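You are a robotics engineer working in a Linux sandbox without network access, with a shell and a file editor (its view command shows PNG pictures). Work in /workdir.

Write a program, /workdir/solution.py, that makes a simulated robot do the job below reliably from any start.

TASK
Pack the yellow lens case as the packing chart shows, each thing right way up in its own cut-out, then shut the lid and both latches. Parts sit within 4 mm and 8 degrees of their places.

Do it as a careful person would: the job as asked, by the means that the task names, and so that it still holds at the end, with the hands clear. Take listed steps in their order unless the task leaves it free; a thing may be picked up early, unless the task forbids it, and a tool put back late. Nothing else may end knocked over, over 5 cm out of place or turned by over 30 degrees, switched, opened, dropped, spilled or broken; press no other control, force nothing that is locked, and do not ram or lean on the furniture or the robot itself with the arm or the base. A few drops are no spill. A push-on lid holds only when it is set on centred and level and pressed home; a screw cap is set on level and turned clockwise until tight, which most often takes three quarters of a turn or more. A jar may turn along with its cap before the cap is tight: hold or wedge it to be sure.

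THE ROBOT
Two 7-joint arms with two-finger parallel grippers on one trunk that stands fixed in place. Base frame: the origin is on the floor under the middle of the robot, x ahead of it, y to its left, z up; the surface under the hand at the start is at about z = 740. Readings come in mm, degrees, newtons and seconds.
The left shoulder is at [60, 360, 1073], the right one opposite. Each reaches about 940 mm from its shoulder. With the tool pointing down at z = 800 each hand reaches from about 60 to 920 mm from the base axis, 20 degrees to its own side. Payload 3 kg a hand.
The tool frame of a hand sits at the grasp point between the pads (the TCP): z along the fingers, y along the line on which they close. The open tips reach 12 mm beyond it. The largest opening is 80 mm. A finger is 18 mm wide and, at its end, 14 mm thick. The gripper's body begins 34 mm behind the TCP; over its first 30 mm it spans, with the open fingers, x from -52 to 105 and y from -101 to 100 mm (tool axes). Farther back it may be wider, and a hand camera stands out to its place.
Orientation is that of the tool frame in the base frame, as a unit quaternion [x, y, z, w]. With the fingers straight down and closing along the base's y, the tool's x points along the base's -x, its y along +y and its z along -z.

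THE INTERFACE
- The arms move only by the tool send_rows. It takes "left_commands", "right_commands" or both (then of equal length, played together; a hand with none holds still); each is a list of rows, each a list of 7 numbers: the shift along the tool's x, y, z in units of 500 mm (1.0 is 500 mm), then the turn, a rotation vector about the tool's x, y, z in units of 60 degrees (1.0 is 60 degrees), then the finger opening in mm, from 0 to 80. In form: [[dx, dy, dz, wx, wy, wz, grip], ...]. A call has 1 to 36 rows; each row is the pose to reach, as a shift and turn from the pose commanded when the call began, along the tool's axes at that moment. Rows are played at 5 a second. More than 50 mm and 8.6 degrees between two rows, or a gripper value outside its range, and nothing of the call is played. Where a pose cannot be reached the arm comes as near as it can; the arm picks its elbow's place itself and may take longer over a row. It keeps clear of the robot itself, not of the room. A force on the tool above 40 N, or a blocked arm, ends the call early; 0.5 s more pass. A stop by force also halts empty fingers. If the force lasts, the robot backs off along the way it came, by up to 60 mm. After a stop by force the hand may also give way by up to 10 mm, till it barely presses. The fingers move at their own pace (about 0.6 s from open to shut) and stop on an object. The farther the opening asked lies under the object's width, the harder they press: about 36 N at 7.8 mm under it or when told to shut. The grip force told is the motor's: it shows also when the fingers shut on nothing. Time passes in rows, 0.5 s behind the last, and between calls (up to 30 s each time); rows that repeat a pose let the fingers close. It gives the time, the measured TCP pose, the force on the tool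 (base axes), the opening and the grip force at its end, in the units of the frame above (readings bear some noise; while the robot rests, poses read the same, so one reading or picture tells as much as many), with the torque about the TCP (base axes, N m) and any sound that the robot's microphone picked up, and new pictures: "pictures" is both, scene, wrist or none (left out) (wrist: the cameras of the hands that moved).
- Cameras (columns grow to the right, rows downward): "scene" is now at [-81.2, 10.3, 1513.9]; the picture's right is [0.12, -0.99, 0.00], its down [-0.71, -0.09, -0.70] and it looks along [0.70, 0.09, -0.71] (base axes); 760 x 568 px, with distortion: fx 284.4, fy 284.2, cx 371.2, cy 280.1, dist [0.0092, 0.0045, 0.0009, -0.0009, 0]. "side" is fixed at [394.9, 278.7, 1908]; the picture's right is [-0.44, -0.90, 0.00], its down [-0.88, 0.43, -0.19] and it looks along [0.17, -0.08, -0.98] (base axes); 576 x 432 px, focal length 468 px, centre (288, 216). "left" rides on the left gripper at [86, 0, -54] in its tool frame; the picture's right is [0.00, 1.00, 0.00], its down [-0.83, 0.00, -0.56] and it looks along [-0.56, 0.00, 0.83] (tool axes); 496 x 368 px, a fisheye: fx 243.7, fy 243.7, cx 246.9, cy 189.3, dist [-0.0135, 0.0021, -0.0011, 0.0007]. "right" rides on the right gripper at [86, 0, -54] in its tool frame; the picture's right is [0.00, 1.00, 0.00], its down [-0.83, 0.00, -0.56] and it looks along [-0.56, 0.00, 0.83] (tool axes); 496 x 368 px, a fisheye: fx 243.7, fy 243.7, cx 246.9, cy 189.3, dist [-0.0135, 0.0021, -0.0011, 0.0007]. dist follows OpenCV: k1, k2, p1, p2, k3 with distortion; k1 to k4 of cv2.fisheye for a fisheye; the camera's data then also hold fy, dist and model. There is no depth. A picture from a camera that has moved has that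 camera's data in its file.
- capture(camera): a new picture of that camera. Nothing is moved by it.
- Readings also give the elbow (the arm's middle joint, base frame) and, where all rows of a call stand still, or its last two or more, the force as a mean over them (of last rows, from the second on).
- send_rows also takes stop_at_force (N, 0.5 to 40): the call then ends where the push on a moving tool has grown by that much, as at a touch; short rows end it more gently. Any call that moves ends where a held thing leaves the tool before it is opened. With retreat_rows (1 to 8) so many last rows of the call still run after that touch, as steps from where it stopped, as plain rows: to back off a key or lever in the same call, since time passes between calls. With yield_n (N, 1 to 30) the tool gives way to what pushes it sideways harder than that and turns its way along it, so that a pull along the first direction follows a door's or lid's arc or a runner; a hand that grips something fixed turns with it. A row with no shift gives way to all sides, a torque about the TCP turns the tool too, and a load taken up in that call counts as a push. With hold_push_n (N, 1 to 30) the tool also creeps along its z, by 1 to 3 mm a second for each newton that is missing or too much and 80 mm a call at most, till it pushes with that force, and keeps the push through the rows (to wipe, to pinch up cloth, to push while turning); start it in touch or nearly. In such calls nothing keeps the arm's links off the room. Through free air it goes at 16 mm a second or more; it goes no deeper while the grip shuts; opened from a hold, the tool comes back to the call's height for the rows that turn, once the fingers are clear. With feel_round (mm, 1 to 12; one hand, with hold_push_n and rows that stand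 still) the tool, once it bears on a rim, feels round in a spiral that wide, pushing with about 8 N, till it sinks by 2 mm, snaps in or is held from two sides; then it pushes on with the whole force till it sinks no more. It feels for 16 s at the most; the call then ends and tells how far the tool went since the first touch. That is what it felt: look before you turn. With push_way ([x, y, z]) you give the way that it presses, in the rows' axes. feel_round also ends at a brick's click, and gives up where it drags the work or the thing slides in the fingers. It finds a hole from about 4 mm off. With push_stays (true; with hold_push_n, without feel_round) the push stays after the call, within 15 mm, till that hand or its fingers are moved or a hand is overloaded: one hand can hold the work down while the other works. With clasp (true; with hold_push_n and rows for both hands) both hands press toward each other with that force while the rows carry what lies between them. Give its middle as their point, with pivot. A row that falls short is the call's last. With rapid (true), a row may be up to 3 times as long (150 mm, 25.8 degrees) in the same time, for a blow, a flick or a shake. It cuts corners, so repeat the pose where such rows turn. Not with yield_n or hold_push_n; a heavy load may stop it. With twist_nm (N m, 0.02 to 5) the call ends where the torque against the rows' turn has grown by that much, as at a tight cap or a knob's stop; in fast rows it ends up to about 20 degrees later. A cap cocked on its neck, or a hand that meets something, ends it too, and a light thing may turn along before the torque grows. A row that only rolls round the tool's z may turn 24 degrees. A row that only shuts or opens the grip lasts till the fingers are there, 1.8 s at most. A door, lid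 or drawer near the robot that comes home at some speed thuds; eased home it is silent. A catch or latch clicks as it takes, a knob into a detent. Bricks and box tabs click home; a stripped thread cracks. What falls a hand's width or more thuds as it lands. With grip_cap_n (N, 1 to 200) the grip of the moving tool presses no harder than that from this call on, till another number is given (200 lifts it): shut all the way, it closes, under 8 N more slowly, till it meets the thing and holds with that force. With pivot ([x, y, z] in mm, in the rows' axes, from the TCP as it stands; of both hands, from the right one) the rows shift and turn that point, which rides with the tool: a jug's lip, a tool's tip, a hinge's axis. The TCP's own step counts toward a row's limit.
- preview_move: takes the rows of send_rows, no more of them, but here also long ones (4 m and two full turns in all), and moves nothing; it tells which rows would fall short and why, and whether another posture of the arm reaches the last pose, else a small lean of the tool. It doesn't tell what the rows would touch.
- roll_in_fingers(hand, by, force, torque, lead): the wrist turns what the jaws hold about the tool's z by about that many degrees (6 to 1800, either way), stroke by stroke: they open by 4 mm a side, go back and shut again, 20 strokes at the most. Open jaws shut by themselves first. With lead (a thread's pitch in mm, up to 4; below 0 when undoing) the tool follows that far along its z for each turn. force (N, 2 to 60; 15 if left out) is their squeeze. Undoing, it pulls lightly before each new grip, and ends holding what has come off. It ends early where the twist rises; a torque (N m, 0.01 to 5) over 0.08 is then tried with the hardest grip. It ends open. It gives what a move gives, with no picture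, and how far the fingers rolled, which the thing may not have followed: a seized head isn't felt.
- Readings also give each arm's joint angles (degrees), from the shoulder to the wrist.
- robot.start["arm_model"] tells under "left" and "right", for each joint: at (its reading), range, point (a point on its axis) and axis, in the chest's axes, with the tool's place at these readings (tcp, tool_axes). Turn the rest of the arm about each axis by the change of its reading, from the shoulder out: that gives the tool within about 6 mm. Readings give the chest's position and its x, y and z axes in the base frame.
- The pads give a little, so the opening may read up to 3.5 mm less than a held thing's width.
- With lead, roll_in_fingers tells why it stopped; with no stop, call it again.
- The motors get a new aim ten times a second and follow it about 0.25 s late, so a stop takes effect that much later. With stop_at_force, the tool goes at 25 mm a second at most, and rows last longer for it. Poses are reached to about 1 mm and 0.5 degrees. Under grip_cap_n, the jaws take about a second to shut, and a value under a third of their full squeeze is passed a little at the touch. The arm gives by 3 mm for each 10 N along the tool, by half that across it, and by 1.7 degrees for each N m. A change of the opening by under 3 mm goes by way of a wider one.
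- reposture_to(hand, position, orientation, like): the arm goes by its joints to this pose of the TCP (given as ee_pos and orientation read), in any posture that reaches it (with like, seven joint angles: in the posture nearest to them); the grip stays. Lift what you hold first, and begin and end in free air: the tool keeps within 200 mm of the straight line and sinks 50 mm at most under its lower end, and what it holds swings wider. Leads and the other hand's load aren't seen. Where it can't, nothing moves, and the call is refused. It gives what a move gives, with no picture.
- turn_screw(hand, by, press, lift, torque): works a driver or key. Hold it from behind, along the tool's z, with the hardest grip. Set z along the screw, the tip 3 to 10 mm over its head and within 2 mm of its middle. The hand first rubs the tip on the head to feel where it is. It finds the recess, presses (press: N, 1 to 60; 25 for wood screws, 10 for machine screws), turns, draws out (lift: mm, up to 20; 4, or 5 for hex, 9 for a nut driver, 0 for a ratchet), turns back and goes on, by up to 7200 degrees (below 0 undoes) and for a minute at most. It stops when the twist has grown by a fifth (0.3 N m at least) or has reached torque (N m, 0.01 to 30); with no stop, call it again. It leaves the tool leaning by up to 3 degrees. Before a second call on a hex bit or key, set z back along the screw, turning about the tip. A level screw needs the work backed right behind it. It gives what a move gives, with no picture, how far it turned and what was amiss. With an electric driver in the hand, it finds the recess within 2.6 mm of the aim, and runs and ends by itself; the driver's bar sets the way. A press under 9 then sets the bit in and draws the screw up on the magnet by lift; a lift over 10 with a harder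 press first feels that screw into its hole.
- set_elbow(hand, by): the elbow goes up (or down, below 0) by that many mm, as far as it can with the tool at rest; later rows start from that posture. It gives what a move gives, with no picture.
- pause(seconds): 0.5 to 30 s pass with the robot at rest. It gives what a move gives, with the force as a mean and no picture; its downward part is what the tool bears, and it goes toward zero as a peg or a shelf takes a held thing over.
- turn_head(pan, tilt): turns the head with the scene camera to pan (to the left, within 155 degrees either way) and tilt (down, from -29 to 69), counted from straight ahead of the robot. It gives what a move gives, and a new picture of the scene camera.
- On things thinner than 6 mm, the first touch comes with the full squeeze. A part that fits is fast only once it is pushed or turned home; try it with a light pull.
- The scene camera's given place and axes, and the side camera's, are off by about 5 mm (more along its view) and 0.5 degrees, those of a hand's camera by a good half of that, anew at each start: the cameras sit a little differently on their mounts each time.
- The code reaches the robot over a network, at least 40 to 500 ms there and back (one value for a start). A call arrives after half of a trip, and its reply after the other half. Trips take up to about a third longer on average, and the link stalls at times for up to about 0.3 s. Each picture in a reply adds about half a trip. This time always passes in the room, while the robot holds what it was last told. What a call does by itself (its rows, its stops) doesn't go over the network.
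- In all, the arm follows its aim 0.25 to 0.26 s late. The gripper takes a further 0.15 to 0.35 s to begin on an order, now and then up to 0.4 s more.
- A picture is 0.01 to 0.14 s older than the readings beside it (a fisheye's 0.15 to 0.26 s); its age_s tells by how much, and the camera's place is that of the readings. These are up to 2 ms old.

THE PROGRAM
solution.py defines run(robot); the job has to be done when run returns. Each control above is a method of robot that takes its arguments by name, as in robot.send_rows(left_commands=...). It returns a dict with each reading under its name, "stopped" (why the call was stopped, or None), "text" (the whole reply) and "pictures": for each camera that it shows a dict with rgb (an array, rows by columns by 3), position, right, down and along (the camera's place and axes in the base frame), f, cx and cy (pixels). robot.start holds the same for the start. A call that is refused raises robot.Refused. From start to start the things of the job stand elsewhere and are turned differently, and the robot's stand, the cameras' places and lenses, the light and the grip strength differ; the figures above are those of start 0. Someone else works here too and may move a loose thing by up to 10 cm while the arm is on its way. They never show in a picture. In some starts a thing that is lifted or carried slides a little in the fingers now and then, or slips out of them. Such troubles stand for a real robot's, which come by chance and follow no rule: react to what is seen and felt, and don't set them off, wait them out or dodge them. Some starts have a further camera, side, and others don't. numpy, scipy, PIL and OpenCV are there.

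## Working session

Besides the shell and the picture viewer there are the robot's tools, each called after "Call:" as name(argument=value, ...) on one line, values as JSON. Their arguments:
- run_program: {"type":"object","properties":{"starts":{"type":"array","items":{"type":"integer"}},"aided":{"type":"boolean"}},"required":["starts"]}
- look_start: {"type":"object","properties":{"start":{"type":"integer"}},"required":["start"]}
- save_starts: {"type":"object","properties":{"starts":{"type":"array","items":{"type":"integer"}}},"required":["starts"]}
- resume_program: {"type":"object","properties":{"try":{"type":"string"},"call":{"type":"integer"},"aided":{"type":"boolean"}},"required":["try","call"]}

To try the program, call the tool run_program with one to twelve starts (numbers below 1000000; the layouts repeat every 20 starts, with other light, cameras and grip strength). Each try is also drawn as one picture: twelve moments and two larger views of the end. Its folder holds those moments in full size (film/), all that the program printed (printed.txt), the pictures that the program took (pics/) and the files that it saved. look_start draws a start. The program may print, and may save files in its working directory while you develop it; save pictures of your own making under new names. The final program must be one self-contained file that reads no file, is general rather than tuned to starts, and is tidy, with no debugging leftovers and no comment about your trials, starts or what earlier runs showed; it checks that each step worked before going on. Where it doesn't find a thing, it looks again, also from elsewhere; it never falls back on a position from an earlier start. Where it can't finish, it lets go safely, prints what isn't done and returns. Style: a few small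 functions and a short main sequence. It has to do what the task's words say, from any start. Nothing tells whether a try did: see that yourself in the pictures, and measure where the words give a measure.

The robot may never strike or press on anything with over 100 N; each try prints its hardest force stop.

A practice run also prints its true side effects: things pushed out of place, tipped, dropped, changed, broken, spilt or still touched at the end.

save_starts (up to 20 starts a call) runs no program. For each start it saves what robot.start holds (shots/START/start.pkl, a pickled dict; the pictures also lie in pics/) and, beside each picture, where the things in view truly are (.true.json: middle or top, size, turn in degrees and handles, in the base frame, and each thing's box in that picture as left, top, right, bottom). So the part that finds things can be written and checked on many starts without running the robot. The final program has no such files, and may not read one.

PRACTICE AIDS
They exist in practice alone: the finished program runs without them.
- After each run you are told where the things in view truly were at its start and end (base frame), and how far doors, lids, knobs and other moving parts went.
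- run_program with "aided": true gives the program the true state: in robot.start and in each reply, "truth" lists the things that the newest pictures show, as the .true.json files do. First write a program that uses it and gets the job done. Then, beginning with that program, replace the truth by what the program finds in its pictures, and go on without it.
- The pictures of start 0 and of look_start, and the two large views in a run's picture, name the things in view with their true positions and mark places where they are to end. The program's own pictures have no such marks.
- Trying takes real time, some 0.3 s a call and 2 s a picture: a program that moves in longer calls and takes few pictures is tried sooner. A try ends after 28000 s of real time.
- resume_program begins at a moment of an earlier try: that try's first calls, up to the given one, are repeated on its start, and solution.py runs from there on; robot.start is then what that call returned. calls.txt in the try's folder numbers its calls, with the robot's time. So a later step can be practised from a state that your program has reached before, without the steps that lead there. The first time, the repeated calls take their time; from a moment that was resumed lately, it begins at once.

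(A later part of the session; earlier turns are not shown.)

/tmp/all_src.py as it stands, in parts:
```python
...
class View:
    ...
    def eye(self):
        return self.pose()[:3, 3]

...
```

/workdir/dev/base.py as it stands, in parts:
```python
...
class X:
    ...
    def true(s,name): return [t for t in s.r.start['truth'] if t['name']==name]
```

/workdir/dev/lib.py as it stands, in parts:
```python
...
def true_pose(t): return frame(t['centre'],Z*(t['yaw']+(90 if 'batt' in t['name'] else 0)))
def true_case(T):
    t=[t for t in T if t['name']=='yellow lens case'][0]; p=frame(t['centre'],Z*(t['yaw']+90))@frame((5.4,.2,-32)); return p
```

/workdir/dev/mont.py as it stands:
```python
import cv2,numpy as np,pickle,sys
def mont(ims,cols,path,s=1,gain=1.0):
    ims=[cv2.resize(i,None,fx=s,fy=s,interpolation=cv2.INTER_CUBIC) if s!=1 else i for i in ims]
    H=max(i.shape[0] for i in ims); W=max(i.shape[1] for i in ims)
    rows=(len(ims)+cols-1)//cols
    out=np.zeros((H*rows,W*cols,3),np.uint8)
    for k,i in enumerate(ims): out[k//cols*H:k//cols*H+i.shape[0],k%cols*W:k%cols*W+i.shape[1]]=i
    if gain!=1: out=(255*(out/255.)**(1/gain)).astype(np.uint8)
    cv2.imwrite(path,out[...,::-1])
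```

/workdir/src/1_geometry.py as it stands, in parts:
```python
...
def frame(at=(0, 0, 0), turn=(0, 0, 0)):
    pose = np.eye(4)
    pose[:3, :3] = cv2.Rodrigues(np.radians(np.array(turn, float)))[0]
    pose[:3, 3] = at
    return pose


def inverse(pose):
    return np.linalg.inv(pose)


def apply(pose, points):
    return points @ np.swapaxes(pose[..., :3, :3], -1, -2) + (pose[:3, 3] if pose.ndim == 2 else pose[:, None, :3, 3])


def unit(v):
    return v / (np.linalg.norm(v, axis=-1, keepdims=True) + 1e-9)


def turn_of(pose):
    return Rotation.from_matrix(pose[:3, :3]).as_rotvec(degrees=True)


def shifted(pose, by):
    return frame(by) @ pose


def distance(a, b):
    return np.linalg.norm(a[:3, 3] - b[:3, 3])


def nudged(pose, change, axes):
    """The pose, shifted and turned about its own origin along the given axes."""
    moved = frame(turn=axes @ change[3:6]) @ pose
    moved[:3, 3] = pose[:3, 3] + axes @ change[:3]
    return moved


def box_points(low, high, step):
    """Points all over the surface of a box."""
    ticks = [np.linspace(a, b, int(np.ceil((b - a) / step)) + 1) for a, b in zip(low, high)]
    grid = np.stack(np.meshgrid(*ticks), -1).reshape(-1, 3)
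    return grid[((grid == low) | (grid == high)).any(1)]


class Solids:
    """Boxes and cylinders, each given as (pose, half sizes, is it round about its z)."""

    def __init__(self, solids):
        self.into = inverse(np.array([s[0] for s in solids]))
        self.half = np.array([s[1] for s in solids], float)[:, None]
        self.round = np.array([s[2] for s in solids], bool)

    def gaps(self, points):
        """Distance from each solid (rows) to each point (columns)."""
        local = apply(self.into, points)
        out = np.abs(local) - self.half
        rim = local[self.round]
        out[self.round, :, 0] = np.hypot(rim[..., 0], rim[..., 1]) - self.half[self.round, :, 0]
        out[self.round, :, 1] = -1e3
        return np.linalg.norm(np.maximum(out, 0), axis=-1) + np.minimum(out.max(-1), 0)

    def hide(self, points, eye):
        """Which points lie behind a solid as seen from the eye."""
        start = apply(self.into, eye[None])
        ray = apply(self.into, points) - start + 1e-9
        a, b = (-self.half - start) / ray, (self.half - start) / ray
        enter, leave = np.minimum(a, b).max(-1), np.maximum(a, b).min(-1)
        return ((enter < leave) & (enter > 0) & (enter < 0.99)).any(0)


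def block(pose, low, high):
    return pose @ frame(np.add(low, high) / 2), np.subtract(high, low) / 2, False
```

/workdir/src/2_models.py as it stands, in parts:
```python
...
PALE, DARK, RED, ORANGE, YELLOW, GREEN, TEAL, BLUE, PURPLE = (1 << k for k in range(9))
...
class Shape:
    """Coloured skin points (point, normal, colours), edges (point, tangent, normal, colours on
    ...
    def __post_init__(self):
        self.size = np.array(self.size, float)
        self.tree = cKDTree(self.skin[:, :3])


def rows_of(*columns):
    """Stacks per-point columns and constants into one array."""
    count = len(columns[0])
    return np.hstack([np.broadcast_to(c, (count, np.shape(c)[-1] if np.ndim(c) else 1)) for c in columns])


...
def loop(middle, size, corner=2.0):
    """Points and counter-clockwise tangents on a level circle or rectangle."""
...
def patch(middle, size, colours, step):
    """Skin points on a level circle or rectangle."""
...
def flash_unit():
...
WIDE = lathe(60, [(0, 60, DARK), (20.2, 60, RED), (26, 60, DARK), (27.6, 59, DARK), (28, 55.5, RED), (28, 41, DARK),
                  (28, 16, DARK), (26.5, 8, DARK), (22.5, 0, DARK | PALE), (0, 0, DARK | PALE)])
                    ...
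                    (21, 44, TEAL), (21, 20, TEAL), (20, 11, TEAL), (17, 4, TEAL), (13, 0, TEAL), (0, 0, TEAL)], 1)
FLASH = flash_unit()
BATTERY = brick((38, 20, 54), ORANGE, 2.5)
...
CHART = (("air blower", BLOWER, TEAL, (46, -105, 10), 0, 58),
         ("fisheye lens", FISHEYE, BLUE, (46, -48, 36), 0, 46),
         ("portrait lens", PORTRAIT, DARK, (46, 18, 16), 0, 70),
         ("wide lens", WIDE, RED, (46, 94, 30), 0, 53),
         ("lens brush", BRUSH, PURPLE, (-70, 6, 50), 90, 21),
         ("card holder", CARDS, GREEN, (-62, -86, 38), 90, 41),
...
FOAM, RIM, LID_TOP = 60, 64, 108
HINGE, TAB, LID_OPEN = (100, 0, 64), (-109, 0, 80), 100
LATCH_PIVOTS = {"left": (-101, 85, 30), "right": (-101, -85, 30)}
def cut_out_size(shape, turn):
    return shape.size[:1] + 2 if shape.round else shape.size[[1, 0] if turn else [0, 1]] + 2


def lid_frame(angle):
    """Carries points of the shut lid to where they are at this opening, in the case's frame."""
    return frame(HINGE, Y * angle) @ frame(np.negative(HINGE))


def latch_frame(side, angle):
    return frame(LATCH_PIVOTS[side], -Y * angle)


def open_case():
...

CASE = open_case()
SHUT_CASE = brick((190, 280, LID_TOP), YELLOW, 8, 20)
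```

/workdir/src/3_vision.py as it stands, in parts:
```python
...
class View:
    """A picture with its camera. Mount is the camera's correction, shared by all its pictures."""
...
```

```bash
cd /workdir; df -h . | tail -1
python3 - <<'E'
import re
p='/workdir/src/1_geometry.py'; s=open(p).read()
a=s.index('class Solids:'); b=s.index('    def hide(self')
s=s[:a]+'''class Solids:
    """Boxes and cylinders, each given as (pose, half sizes, is it round about its z)."""

    def __init__(self, solids):
        self.into = inverse(np.array([s[0] for s in solids]))
        self.half = np.array([s[1] for s in solids], float)[:, None]
        self.round = [s[2] for s in solids]

    def gaps(self, points, radii=0.0):
        """The gap between each solid (rows) and the nearest ball of each set of balls (columns)."""
        gaps = []
        for into, half, is_round in zip(self.into, self.half[:, 0], self.round):
            x, y, z = np.abs(into[:3, :3] @ points.reshape(-1, 3).T + into[:3, 3:])
            out = np.array([np.hypot(x, y) - half[0], z - half[2]] if is_round else [x - half[0], y - half[1], z - half[2]])
            gap = np.sqrt((np.maximum(out, 0)**2).sum(0)) + np.minimum(out.max(0), 0)
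            gaps.append((gap.reshape(points.shape[:-1]) - radii).min(-1))
        return np.array(gaps)

'''+s[b:]
s=s.replace('''def nudged(''','''def dot(a, b):
    return (a * b).sum(-1, keepdims=True)


def nudged(''')
open(p,'w').write(s)

p='/workdir/src/2_models.py'; s=open(p).read()
s=s.replace('''        self.tree = cKDTree(self.skin[:, :3])
''','''        self.tree = cKDTree(self.skin[:, :3])
        self.parts = [(np.zeros(3), self.size / 2)]
        self.spins = np.array([frame(turn=Z * a) for a in range(0, 360, 15 if self.round else 180)])
        self.surface = self.skin[:, :3] if self.hull is None else np.vstack([self.skin[::3, :3], self.hull[::3]])

    def solids(self, pose):
        return [(pose @ frame(middle), half, self.round) for middle, half in self.parts]
''')
s=s.replace('''FLASH = flash_unit()''','''BLOWER.parts = [(Z * -15, (21, 21, 28)), (Z * 28, (8, 8, 15))]
FLASH = flash_unit()''')
s=s.replace('''CASE = open_case()
''','''def chart_print(scale=1.325):
    marks = [(np.array([x, y, 0]) * scale, (cut_out_size(shape, turn) - 2) * scale, colour)
             for _, shape, colour, (x, y, _), turn, _ in CHART if colour != DARK and shape is not WIDE]
    return Shape((310, 420, 0), np.vstack([patch(*mark, 8) for mark in marks]),
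                 np.vstack([rows_of(*loop(middle, size), Z, colour) for middle, size, colour in marks]))


CASE = open_case()
BOARD, BOARD_REST = chart_print(), frame(Z * 127.5, Y * -60)
''')
open(p,'w').write(s)
E
cat > src/4_arm.py <<'E'
# -------------------------------------------------------------------------------------- arms

class Trouble(Exception):
    """A step did not go as planned."""


def tool(at, yaw=0.0, tilt=0.0):
    """Fingers down, closing along y, camera toward -x; then leaned away from the camera and turned."""
    return frame(at, Z * yaw) @ frame(turn=Y * (180 + tilt))


def yaw_of(pose):
    return np.degrees(np.arctan2(-pose[0, 1], pose[1, 1]))


PALM = np.vstack([rows_of(box_points(low, high, step), 3) for low, high, step in (
    ((-15, -101, -50), (15, 101, -34), 16), ((-22, -101, -100), (22, 101, -70), 26),
    ((-53, -17, -85), (-29, 17, -44), 21), ((-40, -88, -155), (40, 88, -120), 45))]
    + [[(92, 0, -66, 24), (60, 0, -80, 12), (0, 0, -120, 48), (0, 0, -207, 60), (0, 0, -250, 50)]])
FINGER = np.array([(x, y, z) for x in (-9, -3, 3, 9) for y, z in (
    (0, 12), (7, 12), (14, 12), (14, 2), (14, -8), (20, -18), (26, -28), (0, 2), (0, -8), (6, -25))], float)


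def hand_balls(opening):
    finger = FINGER + Y * opening / 2
    return np.vstack([rows_of(finger, 0), rows_of(finger * (1, -1, 1), 0), PALM])


class Arm:
    """One arm: where it can go, and the calls that take it there."""

    def __init__(self, robot, side):
        self.robot, self.side, self.sign = robot, side, 1 if side == "left" else -1
        self.reply, self.heard = robot.start, ""
        self.shoulder = (np.array(robot.start["chest position"])
                         + robot.start["arm_model"][side]["point"][0] @ np.array(robot.start["chest axes"]))
        self.aim, self.opening = self.pose(), min(80.0, self.reading("grip_width"))
        self.mount, self.load = np.zeros(6), None

    def reading(self, name):
        return self.reply[f"{self.side}_{name}"]

    def pose(self):
        return frame(self.reading("ee_pos"), Rotation.from_quat(self.reading("orientation")).as_rotvec(degrees=True))

    def posture(self, poses):
        """With the elbow up: which poses are in easy reach, the last joint's angle, balls round the forearm."""
        ahead = poses[:, :3, 2]
        flange = poses[:, :3, 3] - 207 * ahead
        forearm = unit(unit(flange - self.shoulder) - 0.6 * Z)
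        for _ in range(6):
            out = unit(forearm - dot(forearm, ahead) * ahead)
            wrist = flange - 88 * out
            span, level = np.linalg.norm(wrist - self.shoulder, axis=1, keepdims=True), unit(wrist - self.shoulder)
            dip = np.arccos(np.minimum((span**2 + 393**2 - 327**2) / (2 * 393 * span), 1)) + np.radians(12)
            forearm = level * np.cos(dip) - unit(Z - level[:, 2:] * level) * np.sin(dip)
        inward = self.sign * np.cross(ahead, out)
        twist = (np.degrees(np.arctan2(dot(poses[:, :3, 0], inward), -dot(poses[:, :3, 0], out))) + 225) % 360 - 225
        easy = ((span > 290) & (span < 700) & (np.abs(twist + 45) < 152) & (np.abs(dot(forearm, ahead)) < 0.94)
                & (dot(inward, self.sign * unit(np.cross(level, Z))) > -0.1))
        balls = [wrist + inward * aside - forearm * back for aside, back in ((0, 0), (85, 0), (75, 80), (45, 170), (0, 270))]
        return easy[:, 0], twist[:, 0], np.stack(balls, 1)

    def gaps(self, poses, opening, solids):
        """Gaps between each solid and the arm at each pose; below zero where it is out of reach."""
        easy, _, forearm = self.posture(poses)
        balls, gaps = hand_balls(opening), np.full((len(solids.half), len(poses)), -1e3)
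        if easy.any():
            points = np.concatenate([apply(poses[easy], balls[:, :3]), forearm[easy]], 1)
            gaps[:, easy] = solids.gaps(points, np.r_[balls[:, 3], 62, 58, 52, 62, 72])
        return gaps

    def line(self, keys, step=35.0, turn=8.0):
        """Poses along straight lines through the keys, turning the way that the last joint allows."""
        poses, twists = [keys[0]], self.posture(np.array(keys))[1]
        for a, b, twist in zip(keys, keys[1:], self.sign * np.diff(twists)):
            yaw = twist + (yaw_of(b) - yaw_of(a) - twist + 180) % 360 - 180
            lean = turn_of(inverse(a) @ frame(turn=-Z * yaw) @ b)
            count = int(max(distance(a, b) / step, (abs(yaw) + np.linalg.norm(lean)) / turn) + 0.999) or 1
            for part in np.arange(1, count + 1) / count:
                poses.append(frame(turn=Z * yaw * part) @ a @ frame(turn=lean * part))
                poses[-1][:3, 3] = a[:3, 3] + part * (b[:3, 3] - a[:3, 3])
        return np.array(poses)

    def send(self, poses, **options):
        """Plays the poses as rows. Gives the reason if the robot stopped early."""
        for first in range(0, len(poses), 36):
            steps = inverse(self.aim) @ np.array(poses[first:first + 36])
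            rows = [[*map(float, s[:3, 3] / 500), *map(float, turn_of(s) / 60), float(self.opening)] for s in steps]
            self.reply = self.robot.send_rows(**{f"{self.side}_commands": rows}, **options)
            self.heard += self.reply["text"]
            self.aim = self.aim @ steps[-1]
            if self.reply["stopped"] or distance(self.aim, self.pose()) > 15:
                self.aim = self.pose()
                return self.reply["stopped"] or "it fell short"
        return None

    def move(self, *keys, step=35.0, turn=8.0, **options):
        stop = self.send([*self.line([self.aim, *keys], step, turn)[1:], keys[-1]], **options)
        if stop:
            raise Trouble(f"the {self.side} arm stopped: {stop}")

    def feel(self, *keys, force=5.0):
        """Moves slowly and tells whether a touch ended the move."""
        return bool(self.send(self.line([self.aim, *keys], 5, 2)[1:], stop_at_force=force))

    def settle(self, goal, within=0.5):
        """Steers the aim till the measured pose is the goal."""
        for _ in range(6):
            miss = np.r_[(goal - self.pose())[:3, 3], turn_of(goal @ inverse(self.pose()))]
            if np.linalg.norm(miss * (1, 1, 0.3, 0.7, 0.7, 0.7)) < within:
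                return
            self.send([nudged(self.aim, 0.75 * np.clip(miss, -4, 4), np.eye(3))])

    def grip(self, opening, **options):
        self.opening = opening
        self.send([self.aim] * (5 if opening == 0 else 3), **options)
        return self.reading("grip_width")

    def look(self):
        pose, gap = self.pose(), self.reading("grip_width") / 2
        blinds = [block(pose, (-25, -103, -100), (19, 103, -33))]
        for side in (pose, pose @ frame(turn=Z * 180)):
            blinds += [block(side, (-11, gap - 0.5, -12), (11, gap + 16, 13.5)), block(side, (-12, gap + 2, -40), (12, gap + 29, -8))]
        return View(self.robot.capture(camera=self.side)["pictures"][self.side], self.mount, blinds)


E
cat > src/5_scene.py <<'E'
# ------------------------------------------------------------------------------------- scene

TABLE_HEIGHT, TABLE_LOW, TABLE_HIGH = 740, (-215, -600, -100), (490, 600, 0)


@dataclass(eq=False)
class Thing:
    name: str
    shape: Shape
    colour: int
    floor: tuple
    turn: float
    hold: float
    pose: np.ndarray = None
    packed: bool = False


class Scene:
    """Where the table, the case, the chart's board and the things were last seen."""

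    def __init__(self):
        self.table = self.case = self.board = None
        self.lid, self.things = LID_OPEN, [Thing(*row) for row in CHART]

    def seat(self, thing):
        return self.case @ frame(thing.floor + Z * thing.shape.size[2] / 2, Z * thing.turn)

    def loose(self):
        return [thing for thing in self.things if not thing.packed]

    def lid_solids(self):
        lid = self.case @ lid_frame(self.lid)
        return [block(lid, (-95, -140, RIM), (95, 140, LID_TOP)), block(lid, (-116, -30, 74), (-95, 30, 86))]

    def latch_solids(self):
        return [block(self.case @ latch_frame(side, LATCH_OPEN), (-6, -18, -8), (8, 18, 62)) for side in LATCH_PIVOTS]

    def thing_solids(self, but=None):
        poses = [(t, self.seat(t) if t.packed else t.pose) for t in self.things if t is not but]
        return [solid for thing, pose in poses if pose is not None for solid in thing.shape.solids(pose)]

    def solids(self, but=None):
        """All that stands on the table."""
        board = [] if self.board is None else [block(self.board, (-150, -212, -150), (162, 212, 1))]
        return [block(self.case, (-95, -140, 0), (95, 140, FOAM)), block(self.case, (95, -112, 52), (107, 112, 72)),
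                *self.lid_solids(), *self.latch_solids(), *board, *self.thing_solids(but)]

    def obstacles(self, but=None):
        """The same with the case's rim, the table and the walls beside and behind it."""
        rim = [block(self.case, low, high) for low, high in (
            ((-95, -140, 0), (-89, 140, RIM)), ((89, -140, 0), (95, 140, RIM)),
            ((-95, -140, 0), (95, -134, RIM)), ((-95, 134, 0), (95, 140, RIM)))]
        room = [block(self.table, (-400, -900, -100), TABLE_HIGH), block(self.table, (-600, 605, 0), (900, 900, 900)),
                block(self.table, (505, -900, 0), (900, 900, 900))]
        return Solids(self.solids(but) + rim + room)

    def height(self, pose):
        return pose[2, 3] - self.case[2, 3]

    def at_height(self, pose, height):
        return shifted(pose, Z * (height - self.height(pose)))


E
sed -i 's/^LATCH_PIVOTS = .*/LATCH_PIVOTS, LATCH_OPEN = {"left": (-101, 85, 30), "right": (-101, -85, 30)}, 70/' src/2_models.py
cat > src/7_plan.py <<'E'
# ---------------------------------------------------------------------------------- planning

HOVER = 112


@dataclass
class Way:
    """The tool's poses from a thing's place up into free air, and the fingers' opening there."""
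    cost: float
    keys: list
    opening: float


@dataclass
class Plan:
    cost: float
    arm: Arm
    width: float
    pick: Way
    place: Way


def grasps(thing):
    """Ways to hold a thing, as (cost, width, the tool's pose in the thing's frame), plainest first."""
    length, width, height = thing.shape.size
    sides = [(0, 0, width, length)] + ([] if thing.shape.round or length > 70 else [(length / 6, 90, length, width)])
    found = []
    for (cost, yaw, across, along), tilt, level, shift in itertools.product(
            sides, (0, 10, -10, 20, -20, 30, -30, 45, 60, 75), {thing.hold, max(14, min(thing.hold, height / 2 + 8))}, (0, -1, 1)):
        shift *= 0 if thing.shape.round else max(0, along / 2 - 10)
        grasp = frame(turn=Z * yaw) @ tool((shift, 0, level - height / 2), 0, tilt)
        palm = apply(grasp, PALM[:, :3])[None]
        if Solids(thing.shape.solids(np.eye(4))).gaps(palm, PALM[:, 3]).min() > 0:
            found.append((cost + abs(tilt) / 5 + (thing.hold - level) / 2 + abs(shift) / 2, across, grasp))
    return sorted({(g[0], g[2].round(3).tobytes()): g for g in found}.values(), key=lambda g: g[0])


def best_way(scene, arm, thing, poses, costs, held, openings, solids):
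    """The best of these poses for the tool to take or leave the thing at, with a free way up from it."""
    best, load = None, apply(held, thing.shape.surface)
    for extra, opening in enumerate(openings):
        gaps = arm.gaps(poses, opening, solids).min(0)
        totals = costs + 3 * extra + np.abs(arm.posture(poses)[1] + 20) / 40 + 8 / (1 + np.maximum(gaps, 0) / 2)
        for k, slide in sorted(itertools.product(np.flatnonzero(gaps > 0.5), (0, 45, -45, 100, -100)),
                               key=lambda option: totals[option[0]] + abs(option[1]) / 10)[:40]:
            pose, cost = poses[k], totals[k] + abs(slide) / 10
            if best and cost >= best.cost:
                break
            keys = [pose, shifted(pose, 3 * Z + slide * np.cross(pose[:3, 1], Z))][:2 if slide else 1]
            keys.append(shifted(keys[-1], Z * (scene.case[2, 3] + HOVER - apply(keys[-1], load)[:, 2].min())))
            path = arm.line(keys, 12)
            load_gaps = solids.gaps(apply(path, load))
            if arm.gaps(path, opening, solids).min() > 0.5 and (load_gaps > np.minimum(load_gaps[:, :1] - 0.5, 2)).all():
                best = Way(cost, keys, opening)
    return best


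def way_down(scene, arm, thing, goals, held, width, solids):
    """Where to let go of the held thing: at one of the goals, or as little above as the fingers allow."""
    poses = (np.array(goals)[:, None] @ thing.shape.spins @ inverse(held)).reshape(-1, 4, 4)
    drops = np.repeat((0, 4, 9, 13), len(poses))
    poses = np.tile(poses, (4, 1, 1))
    poses[:, 2, 3] += drops
    return best_way(scene, arm, thing, poses, drops / 2, held, [min(80, width + 6)], solids)


def plan_move(scene, arms, thing, goals):
    """The best arm and grasp to take the thing from where it is to one of the goals."""
    best, solids = None, scene.obstacles(thing)
    for cost, width, grasp in grasps(thing):
        poses = thing.pose @ thing.shape.spins @ grasp
        poses = poses[np.abs(poses[:, 2, 1]) < 0.12]
        for arm in arms:
            base = cost + 6 * (arm.sign * (thing.pose - scene.case)[1, 3] < 0)
            if not len(poses) or best and base >= best.cost:
                continue
            openings = [min(80, width + 22), min(80, width + 10)]
            pick = best_way(scene, arm, thing, poses, 6 * (1 + poses[:, 2, 2]), inverse(grasp), openings, solids)
            place = pick and way_down(scene, arm, thing, goals, inverse(grasp), width, solids)
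            if place and (not best or base + pick.cost + place.cost < best.cost):
                best = Plan(base + pick.cost + place.cost, arm, width, pick, place)
    return best


E
cat >> dev/lib.py <<'E'
import os
sys.path.insert(0,'/workdir')
def truth_of(s):
    T={}
    for f in glob.glob(f'/workdir/shots/{s}/pics/*.true.json'):
        for t in json.load(open(f))['things']: T[(t['name'],tuple(t['centre']))]=t
    return list(T.values())
class Stub:
    def __init__(s,start): s.start=start
def true_scene(T):
    sc=Scene(); sc.case=true_case(T); sc.table=sc.case.copy()
    for t in T:
        if 'chart' in t['name']: sc.board=frame((*t['centre'][:2],740),Z*(t['yaw']+90))@frame((-26,0,0))@BOARD_REST
    for t in sorted(T,key=lambda t:-t['centre'][1]):
        for th in sc.things:
            if th.pose is None and th.name in t['name'] and 'case' not in t['name']: th.pose=true_pose(t); break
    return sc
def say(sc,plan):
    if not plan: return 'NONE'
    f=lambda w:'y%d t%d o%d n%d c%.0f'%(yaw_of(w.keys[0]),np.degrees(np.arctan2(w.keys[0][2,0],-w.keys[0][2,2])),w.opening,len(w.keys),w.cost)
    return '%s w%d c%.0f pick[%s] place[%s z%.0f]'%(plan.arm.side,plan.width,plan.cost,f(plan.pick),f(plan.place),sc.height(plan.place.keys[0]))
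E
cat > /tmp/t8.py <<'E'
exec(open('/workdir/dev/lib.py').read())
d=pickle.load(open('/workdir/shots/0/start.pkl','rb'))
arms=[Arm(Stub(d),h) for h in ('left','right')]
for a in arms: print(a.shoulder,a.posture(a.pose()[None]),a.pose()[:3,3],a.reading('joint angles'))
for s in map(int,sys.argv[1:]):
    sc=true_scene(truth_of(s)); print('==',s,sc.case[:2,3],sc.board is not None)
    for th in sc.things:
        if th.pose is None: print('  ',th.name,'unknown'); th.packed=True; continue
        t=time.time(); p=plan_move(sc,arms,th,[sc.seat(th)]); print('  ',th.name,(th.pose-sc.case)[:2,3],say(sc,p),'%.1fs'%(time.time()-t)); th.packed=True
E
python3 /tmp/t8.py 6 2 17
```

```text
/dev/vda        252G  1.6G   80G   2% /
[  59.76  359.92 1072.9 ] (array([ True]), array([9.21]), array([[[ 442.84,  297.79, 1208.9 ],
        [ 429.23,  213.89, 1208.9 ],
        [ 370.87,  233.48, 1260.97],
        [ 308.23,  274.03, 1319.54],
        [ 240.49,  330.61, 1384.63]]])) [ 529.7  283.7 1001.9] [5.7, -7.1, 3.6, 137.7, 0.6, 49.3, 8.8]
[  60.04 -360.08 1072.9 ] (array([ True]), array([10.66]), array([[[ 557.62, -266.38, 1307.  ],
        [ 541.89, -182.85, 1307.  ],
        [ 471.  , -206.38, 1337.35],
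        [ 394.72, -251.27, 1371.49],
        [ 312.12, -312.61, 1409.42]]])) [ 644.1 -250.1 1100. ] [5.8, 6.9, 5.1, 105.5, -0.7, 67.6, 11.1]
== 6 [562.4  48.2] True
   air blower [  56.6 -402.2] right w42 c10 pick[y27 t0 o64 n2 c1] place[y29 t0 o48 n2 c9 z81] 0.2s
   fisheye lens [-131.4  190.8] right w45 c10 pick[y82 t0 o67 n2 c1] place[y14 t0 o51 n2 c4 z82] 0.4s
   portrait lens [ 11.6 317.8] left w50 c8 pick[y-20 t0 o72 n2 c1] place[y0 t0 o56 n2 c8 z90] 0.2s
   wide lens [  79.6 -268.2] right w56 c4 pick[y42 t0 o78 n2 c1] place[y14 t0 o62 n2 c3 z83] 0.1s
   lens brush [-31.4 213.8] left w16 c32 pick[y-56 t10 o38 n2 c2] place[y-90 t10 o22 n2 c9 z80] 0.2s
   card holder [ -65.4 -363.2] right w14 c8 pick[y52 t10 o36 n2 c3] place[y90 t10 o20 n2 c4 z79] 0.1s
   filter wallet [ 54.6 242.8] left w18 c3 pick[y-44 t0 o40 n2 c1] place[y-90 t0 o24 n2 c2 z80] 0.0s
   battery [175.6 416.8] left w20 c4 pick[y28 t0 o42 n2 c2] place[y0 t0 o26 n2 c3 z80] 0.1s
   battery [ 123.6 -483.2] right w20 c5 pick[y-7 t0 o42 n2 c1] place[y0 t0 o26 n2 c4 z80] 0.1s
   flash unit [ -53.4 -282.2] right w34 c5 pick[y20 t10 o56 n2 c1] place[y90 t10 o40 n2 c2 z84] 0.1s
== 2 [512.4 -51.8] True
   air blower [ -82.4 -494.2] right w42 c18 pick[y82 t-9 o64 n2 c3] place[y-30 t-9 o48 n2 c13 z81] 0.2s
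   fisheye lens [-66.4 269.8] left w45 c10 pick[y-153 t-9 o67 n2 c4] place[y-14 t-9 o51 n2 c4 z82] 0.3s
   portrait lens [ 45.6 389.8] left w50 c8 pick[y-15 t0 o72 n2 c0] place[y0 t0 o56 n2 c8 z90] 0.2s
   wide lens [ 235.6 -112.2] right w56 c12 pick[y-48 t30 o78 n2 c4] place[y135 t30 o62 n2 c3 z83] 0.2s
   lens brush [-57.4 384.8] right w16 c30 pick[y173 t44 o38 n2 c5] place[y90 t44 o22 n2 c10 z84] 0.3s
   card holder [ -59.4 -212.2] right w14 c9 pick[y-20 t10 o36 n2 c3] place[y90 t10 o20 n2 c4 z79] 0.1s
   filter wallet [-23.4 468.8] left w18 c5 pick[y5 t10 o40 n2 c1] place[y-90 t10 o24 n2 c2 z80] 0.1s
   battery [-158.4  181.8] left w20 c7 pick[y-12 t10 o42 n2 c2] place[y0 t10 o26 n2 c3 z80] 0.1s
   battery [   6.6 -451.2] right w20 c7 pick[y-47 t10 o42 n2 c2] place[y0 t10 o26 n2 c3 z80] 0.1s
   flash unit [-154.4 -139.2] right w34 c17 pick[y-12 t10 o56 n2 c4] place[y90 t10 o40 n2 c2 z84] 0.3s
== 17 [462.4  98.2] True
   air blower [ -56.4 -365.2] left w42 c16 pick[y-85 t0 o64 n2 c0] place[y-14 t0 o48 n2 c10 z81] 0.4s
   fisheye lens [-37.4 188.8] right w45 c11 pick[y80 t0 o67 n2 c1] place[y14 t0 o51 n2 c4 z82] 0.3s
   portrait lens [-10.4 285.8] left w50 c10 pick[y-31 t10 o72 n2 c0] place[y0 t10 o56 n2 c8 z90] 0.2s
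   wide lens [ -17.4 -232.2] right w56 c9 pick[y59 t19 o78 n2 c1] place[y135 t19 o62 n2 c4 z83] 0.2s
   lens brush [-101.4  428.8] left w16 c15 pick[y15 t19 o38 n2 c3] place[y-90 t19 o22 n2 c9 z84] 0.1s
   card holder [-170.4 -107.2] right w14 c21 pick[y113 t10 o36 n2 c3] place[y90 t10 o20 n2 c3 z79] 0.2s
   filter wallet [158.6 119.8] NONE 0.3s
   battery [166.6 201.8] left w20 c11 pick[y-117 t0 o42 n2 c6] place[y0 t0 o26 n2 c4 z84] 0.2s
   battery [  61.6 -465.2] right w20 c6 pick[y33 t10 o42 n2 c1] place[y0 t10 o26 n2 c4 z80] 0.1s
   flash unit [-115.4 -252.2] right w34 c4 pick[y73 t10 o56 n2 c0] place[y90 t10 o40 n2 c1 z84] 0.0s
```

```bash
cd /workdir; python3 - <<'E'
p='/workdir/src/7_plan.py'; s=open(p).read()
s=s.replace("load_gaps = solids.gaps(apply(path, load))","load_gaps = np.maximum(solids.gaps(apply(path, load)), -5)")
s=s.replace('''            base = cost + 6 * (arm.sign * (thing.pose - scene.case)[1, 3] < 0)
            if not len(poses) or best and base >= best.cost:''','''            across = max(0, -arm.sign * (thing.pose - scene.table)[1, 3])
            base = cost + across / 15
            if not len(poses) or across > 200 or best and base >= best.cost:''')
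open(p,'w').write(s)
E
python3 /tmp/t8.py $(seq 0 19) | awk '/==/ || /NONE/ || /unknown/ || / c[2-9][0-9] pick/ || /n3/'
cat > /tmp/t9.py <<'E'
exec(open('/workdir/dev/lib.py').read())
d=pickle.load(open('/workdir/shots/0/start.pkl','rb'))
arms=[Arm(Stub(d),h) for h in ('left','right')]
for cx,cy in ((562,48),(662,148),(662,-52),(462,-52)):
    print('== last',cx,cy)
    for k in range(10):
        sc=Scene(); sc.case=frame((cx,cy,740)); sc.table=sc.case
        for th in sc.things: th.packed=True
        th=sc.things[k]; th.packed=False; th.pose=sc.case@frame((-170,0,th.shape.size[2]/2),Z*90)
        print('  ',th.name,say(sc,plan_move(sc,arms,th,[sc.seat(th)])))
E
python3 /tmp/t9.py
```

```text
== 0 [662.4  98.2] False
== 1 [562.4 -51.8] True
== 2 [512.4 -51.8] True
   lens brush [-57.4 384.8] left w16 c37 pick[y-7 t19 o38 n2 c5] place[y-90 t19 o22 n2 c9 z84] 0.1s
== 3 [512.4  98.2] True
   wide lens [ 169.6 -125.2] NONE 0.2s
== 4 [512.4 -51.8] True
   battery [-177.4 -235.2] right w38 c20 pick[y0 t30 o60 n2 c2] place[y-90 t30 o44 n2 c5 z80] 0.4s
== 5 [562.4  98.2] False
   battery [167.6 143.8] NONE 0.3s
== 6 [562.4  48.2] True
   lens brush [-31.4 213.8] left w16 c32 pick[y-56 t10 o38 n2 c2] place[y-90 t10 o22 n2 c9 z80] 0.1s
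== 7 [662.4  -1.8] False
== 8 [612.4  -1.8] True
   card holder [ 289.6 -255.2] NONE 0.2s
== 9 [662.4  48.2] False
   lens brush [-63.4 238.8] left w16 c45 pick[y6 t44 o38 n2 c8] place[y-90 t44 o22 n2 c9 z84] 0.2s
== 10 [662.4  98.2] False
== 11 [562.4 -51.8] True
== 12 [462.4  98.2] True
== 13 [612.4  48.2] False
   wide lens [ 162.6 -113.2] NONE 0.1s
== 14 [462.4  48.2] True
   lens brush [-161.4  431.8] NONE 0.3s
== 15 [612.4 -51.8] False
   wide lens [ 179.6 -147.2] NONE 0.1s
== 16 [512.4  48.2] False
   lens brush [-128.4  269.8] left w16 c22 pick[y77 t44 o38 n2 c4] place[y-90 t44 o22 n2 c9 z84] 0.4s
   card holder [-113.4 -257.2] right w70 c26 pick[y-49 t19 o80 n2 c2] place[y0 t19 o76 n2 c8 z88] 0.2s
== 17 [462.4  98.2] True
   card holder [-170.4 -107.2] right w14 c21 pick[y113 t10 o36 n2 c3] place[y90 t10 o20 n2 c3 z79] 0.2s
   filter wallet [158.6 119.8] NONE 0.3s
== 18 [562.4 148.2] False
   lens brush [-66.4 353.8] left w16 c32 pick[y7 t10 o38 n2 c2] place[y-90 t10 o22 n2 c9 z80] 0.2s
   filter wallet [187.6 165.8] NONE 0.3s
== 19 [612.4  48.2] True
   lens brush [159.6 100.8] NONE 0.2s
   card holder [ 161.6 -143.2] NONE 0.3s
== last 562 48
   air blower right w42 c14 pick[y119 t-9 o64 n2 c3] place[y45 t-9 o48 n2 c9 z81]
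   fisheye lens right w45 c7 pick[y44 t0 o67 n2 c2] place[y0 t0 o51 n2 c6 z82]
   portrait lens right w50 c7 pick[y75 t0 o72 n2 c1] place[y0 t0 o56 n2 c6 z86]
   wide lens right w56 c5 pick[y75 t0 o78 n2 c1] place[y14 t0 o62 n2 c3 z83]
   lens brush NONE
   card holder right w70 c24 pick[y0 t0 o80 n2 c3] place[y0 t0 o76 n2 c9 z88]
   filter wallet right w18 c4 pick[y90 t0 o40 n2 c2] place[y90 t0 o24 n2 c3 z80]
   battery right w20 c7 pick[y90 t0 o42 n2 c2] place[y0 t0 o26 n2 c5 z80]
   battery right w20 c6 pick[y90 t0 o42 n2 c2] place[y0 t0 o26 n2 c4 z80]
   flash unit right w34 c3 pick[y90 t0 o56 n2 c1] place[y90 t0 o40 n2 c2 z84]
== last 662 148
   air blower right w42 c13 pick[y59 t-9 o64 n2 c1] place[y45 t-9 o48 n2 c9 z81]
   fisheye lens right w45 c8 pick[y44 t-9 o67 n2 c2] place[y29 t-9 o51 n2 c4 z82]
   portrait lens left w50 c6 pick[y-45 t0 o72 n2 c1] place[y0 t0 o56 n2 c5 z86]
   wide lens left w56 c8 pick[y-135 t-9 o78 n2 c4] place[y-30 t-9 o62 n2 c2 z83]
   lens brush NONE
   card holder right w70 c24 pick[y0 t0 o80 n2 c3] place[y0 t0 o76 n2 c9 z88]
   filter wallet right w18 c4 pick[y90 t0 o40 n2 c2] place[y90 t0 o24 n2 c2 z80]
   battery left w20 c9 pick[y-90 t10 o42 n2 c3] place[y0 t10 o26 n2 c4 z80]
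   battery right w20 c6 pick[y90 t0 o42 n2 c2] place[y0 t0 o26 n2 c4 z80]
   flash unit left w34 c4 pick[y-90 t0 o56 n2 c2] place[y-90 t0 o40 n2 c3 z84]
== last 662 -52
   air blower right w42 c15 pick[y105 t-9 o64 n2 c3] place[y45 t-9 o48 n2 c10 z81]
   fisheye lens right w45 c7 pick[y44 t0 o67 n2 c1] place[y0 t0 o51 n2 c5 z82]
   portrait lens left w50 c6 pick[y-59 t0 o72 n2 c1] place[y0 t0 o56 n2 c6 z86]
   wide lens left w56 c3 pick[y-59 t0 o78 n2 c1] place[y-30 t0 o62 n2 c2 z83]
   lens brush NONE
   card holder right w70 c23 pick[y0 t0 o80 n2 c3] place[y0 t0 o76 n2 c8 z88]
   filter wallet left w18 c4 pick[y-90 t0 o40 n2 c2] place[y-90 t0 o24 n2 c2 z80]
   battery left w20 c7 pick[y-90 t0 o42 n2 c2] place[y0 t0 o26 n2 c5 z80]
   battery right w20 c6 pick[y90 t0 o42 n2 c3] place[y0 t0 o26 n2 c3 z80]
   flash unit left w34 c3 pick[y-90 t0 o56 n2 c1] place[y-90 t0 o40 n2 c2 z84]
== last 462 -52
   air blower left w42 c17 pick[y-135 t19 o64 n2 c1] place[y-135 t19 o48 n2 c11 z81]
   fisheye lens right w45 c12 pick[y14 t10 o67 n2 c2] place[y0 t10 o51 n2 c8 z86]
   portrait lens left w50 c7 pick[y-75 t0 o72 n2 c1] place[y0 t0 o56 n2 c6 z86]
   wide lens right w56 c9 pick[y135 t19 o78 n2 c1] place[y135 t19 o62 n2 c4 z83]
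   lens brush NONE
   card holder right w70 c25 pick[y0 t10 o80 n2 c3] place[y0 t10 o76 n2 c8 z88]
   filter wallet left w18 c6 pick[y-90 t10 o40 n2 c2] place[y-90 t10 o24 n2 c2 z80]
   battery right w20 c9 pick[y90 t10 o42 n2 c3] place[y0 t10 o26 n2 c4 z80]
   battery right w20 c8 pick[y90 t10 o42 n2 c3] place[y0 t10 o26 n2 c3 z80]
   flash unit right w34 c4 pick[y90 t10 o56 n2 c1] place[y90 t10 o40 n2 c2 z84]
```

```bash
cd /workdir; sed -i 's/(span > 290)/(span > 255)/' src/4_arm.py; cat > /tmp/t10.py <<'E'
exec(open('/workdir/dev/lib.py').read())
d=pickle.load(open('/workdir/shots/0/start.pkl','rb'))
arms=[Arm(Stub(d),h) for h in ('left','right')]
for s in (3,5,8,13,14,15,17,18,19):
    sc=true_scene(truth_of(s))
    if sc.board is None: sc.board=sc.case@frame((330-26,290,0))@BOARD_REST
    print('==',s,sc.case[:2,3])
    for th in sc.things:
        if not plan_move(sc,arms,th,[sc.seat(th)]):
            print('  ',th.name,(th.pose-sc.case)[:2,3],yaw_of(th.pose))
            for t in sc.things: t.was=t.packed; t.packed=t is not th
            for lid in (100,60,40,20):
                sc.lid=lid
                goals=[sc.case@frame((x,y,th.shape.size[2]/2),Z*a) for x,y in ((0,260),(0,-260),(-60,300),(-60,-300)) for a in ((0,) if th.shape.round else (0,45,90,135))]
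                t=time.time();print('     lid',lid,say(sc,plan_move(sc,arms,th,goals)),'%.1f'%(time.time()-t))
            sc.lid=100
            for t in sc.things: t.packed=t.was
        th.packed=True
E
python3 /tmp/t10.py
```

```text
== 3 [512.4  98.2]
   wide lens [ 169.6 -125.2] -138.0
     lid 100 right w56 c32 pick[y-62 t75 o78 n3 c15] place[y0 t75 o62 n2 c2 z53] 0.2
     lid 60 right w56 c10 pick[y-47 t30 o78 n2 c4] place[y105 t30 o62 n2 c1 z53] 0.3
     lid 40 right w56 c8 pick[y-47 t19 o78 n2 c3] place[y59 t19 o62 n2 c0 z53] 0.3
     lid 20 right w56 c4 pick[y132 t0 o78 n2 c3] place[y45 t0 o62 n2 c1 z53] 0.2
== 5 [562.4  98.2]
   battery [167.6 143.8] -154.0
     lid 100 NONE 0.3
     lid 60 left w20 c17 pick[y26 t30 o42 n2 c6] place[y-45 t30 o26 n2 c1 z48] 0.2
     lid 40 left w20 c10 pick[y26 t30 o42 n2 c3] place[y-45 t30 o26 n2 c1 z48] 0.1
     lid 20 left w20 c8 pick[y26 t19 o42 n2 c3] place[y-45 t19 o26 n2 c1 z48] 0.2
== 8 [612.4  -1.8]
   card holder [ 289.6 -255.2] 135.0
     lid 100 right w70 c27 pick[y-135 t44 o80 n2 c5] place[y90 t44 o76 n2 c1 z41] 0.2
     lid 60 right w70 c27 pick[y-135 t44 o80 n2 c5] place[y90 t44 o76 n2 c1 z41] 0.2
     lid 40 right w70 c27 pick[y-135 t44 o80 n2 c5] place[y0 t44 o76 n2 c1 z41] 0.2
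     lid 20 right w70 c27 pick[y-135 t44 o80 n2 c5] place[y0 t44 o76 n2 c1 z41] 0.2
== 13 [612.4  48.2]
   wide lens [ 162.6 -113.2] -152.0
     lid 100 NONE 0.1
     lid 60 NONE 0.1
     lid 40 NONE 0.1
     lid 20 NONE 0.1
== 14 [462.4  48.2]
== 15 [612.4 -51.8]
   wide lens [ 179.6 -147.2] 85.0
     lid 100 right w56 c33 pick[y-95 t75 o78 n3 c17] place[y0 t75 o62 n2 c2 z53] 0.1
     lid 60 right w56 c7 pick[y-64 t10 o78 n2 c4] place[y29 t10 o62 n2 c0 z53] 0.4
     lid 40 right w56 c4 pick[y115 t0 o78 n2 c3] place[y75 t0 o62 n2 c0 z53] 0.1
     lid 20 right w56 c2 pick[y25 t0 o78 n2 c1] place[y75 t0 o62 n2 c0 z53] 0.1
== 17 [462.4  98.2]
   filter wallet [158.6 119.8] 88.0
     lid 100 left w18 c46 pick[y88 t75 o40 n3 c20] place[y0 t75 o24 n2 c2 z52] 0.4
     lid 60 left w18 c28 pick[y88 t44 o40 n3 c9] place[y-135 t44 o24 n2 c1 z52] 0.5
     lid 40 left w58 c19 pick[y-2 t30 o80 n2 c3] place[y-90 t30 o64 n2 c0 z52] 0.3
     lid 20 left w58 c17 pick[y-2 t19 o80 n2 c3] place[y-45 t19 o64 n2 c0 z52] 0.3
== 18 [562.4 148.2]
   filter wallet [187.6 165.8] 141.0
     lid 100 NONE 0.2
     lid 60 NONE 0.2
     lid 40 left w58 c18 pick[y-129 t10 o80 n2 c6] place[y0 t10 o64 n2 c1 z52] 0.1
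     lid 20 left w18 c5 pick[y-39 t10 o40 n2 c2] place[y0 t10 o24 n2 c1 z52] 0.1
== 19 [612.4  48.2]
   lens brush [159.6 100.8] -29.999999999999996
     lid 100 NONE 0.1
     lid 60 NONE 0.1
     lid 40 NONE 0.1
     lid 20 left w16 c27 pick[y150 t0 o38 n2 c6] place[y-90 t0 o22 n2 c2 z21] 0.1
   card holder [ 161.6 -143.2] 52.0
     lid 100 NONE 0.2
     lid 60 NONE 0.2
     lid 40 NONE 0.2
     lid 20 right w70 c21 pick[y142 t-9 o80 n2 c5] place[y90 t-9 o76 n2 c2 z41] 0.1
```

```bash
cd /workdir; cat > /tmp/t11.py <<'E'
exec(open('/workdir/dev/lib.py').read())
d=pickle.load(open('/workdir/shots/0/start.pkl','rb'))
arms=[Arm(Stub(d),h) for h in ('left','right')]
T=truth_of(13); print([t for t in T if 'wide' in t['name']])
sc=true_scene(T); th=sc.things[3]; sc.lid=20
for t in sc.things: t.packed=t is not th
S=sc.obstacles(th)
c,w,g=grasps(th)[0]
poses=th.pose@th.shape.spins@g
G=arms[1].gaps(poses,78,S); print(G.min(0),G.argmin(0)); 
print(S.gaps(apply(th.pose,th.shape.surface)[None])[:,0])
print(best_way(sc,arms[1],th,poses,0*poses[:,0,0],inverse(g),[78],S))
E
python3 /tmp/t11.py
```

```text
[{'name': 'wide lens', 'centre': [775.0, -65.0, 770.0], 'size': [56.0, 56.0, 60.0], 'yaw': -152.0, 'tilt': 0, 'foot_top_z': [740.0, 800.0]}]
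[   -9.52 -1000.   -1000.   -1000.   -1000.     -21.7    -10.22   -16.37   -21.59   -25.     -26.35   -25.57    -9.52   -18.71   -20.96   -23.48   -23.46   -21.7
   -10.22     0.5     -1.16    -2.76    -0.79    -2.58] [2 0 0 0 0 2 2 2 2 2 2 2 2 2 2 2 2 2 2 2 2 2 2 2]
[ 39.79  27.79  39.94 242.79 282.96 225.66  67.93  82.04  83.23 122.53 207.71 189.79 139.79 185.6  161.37 228.7  223.79  39.79  42.84 228.28   0.   690.2  314.59]
None
```

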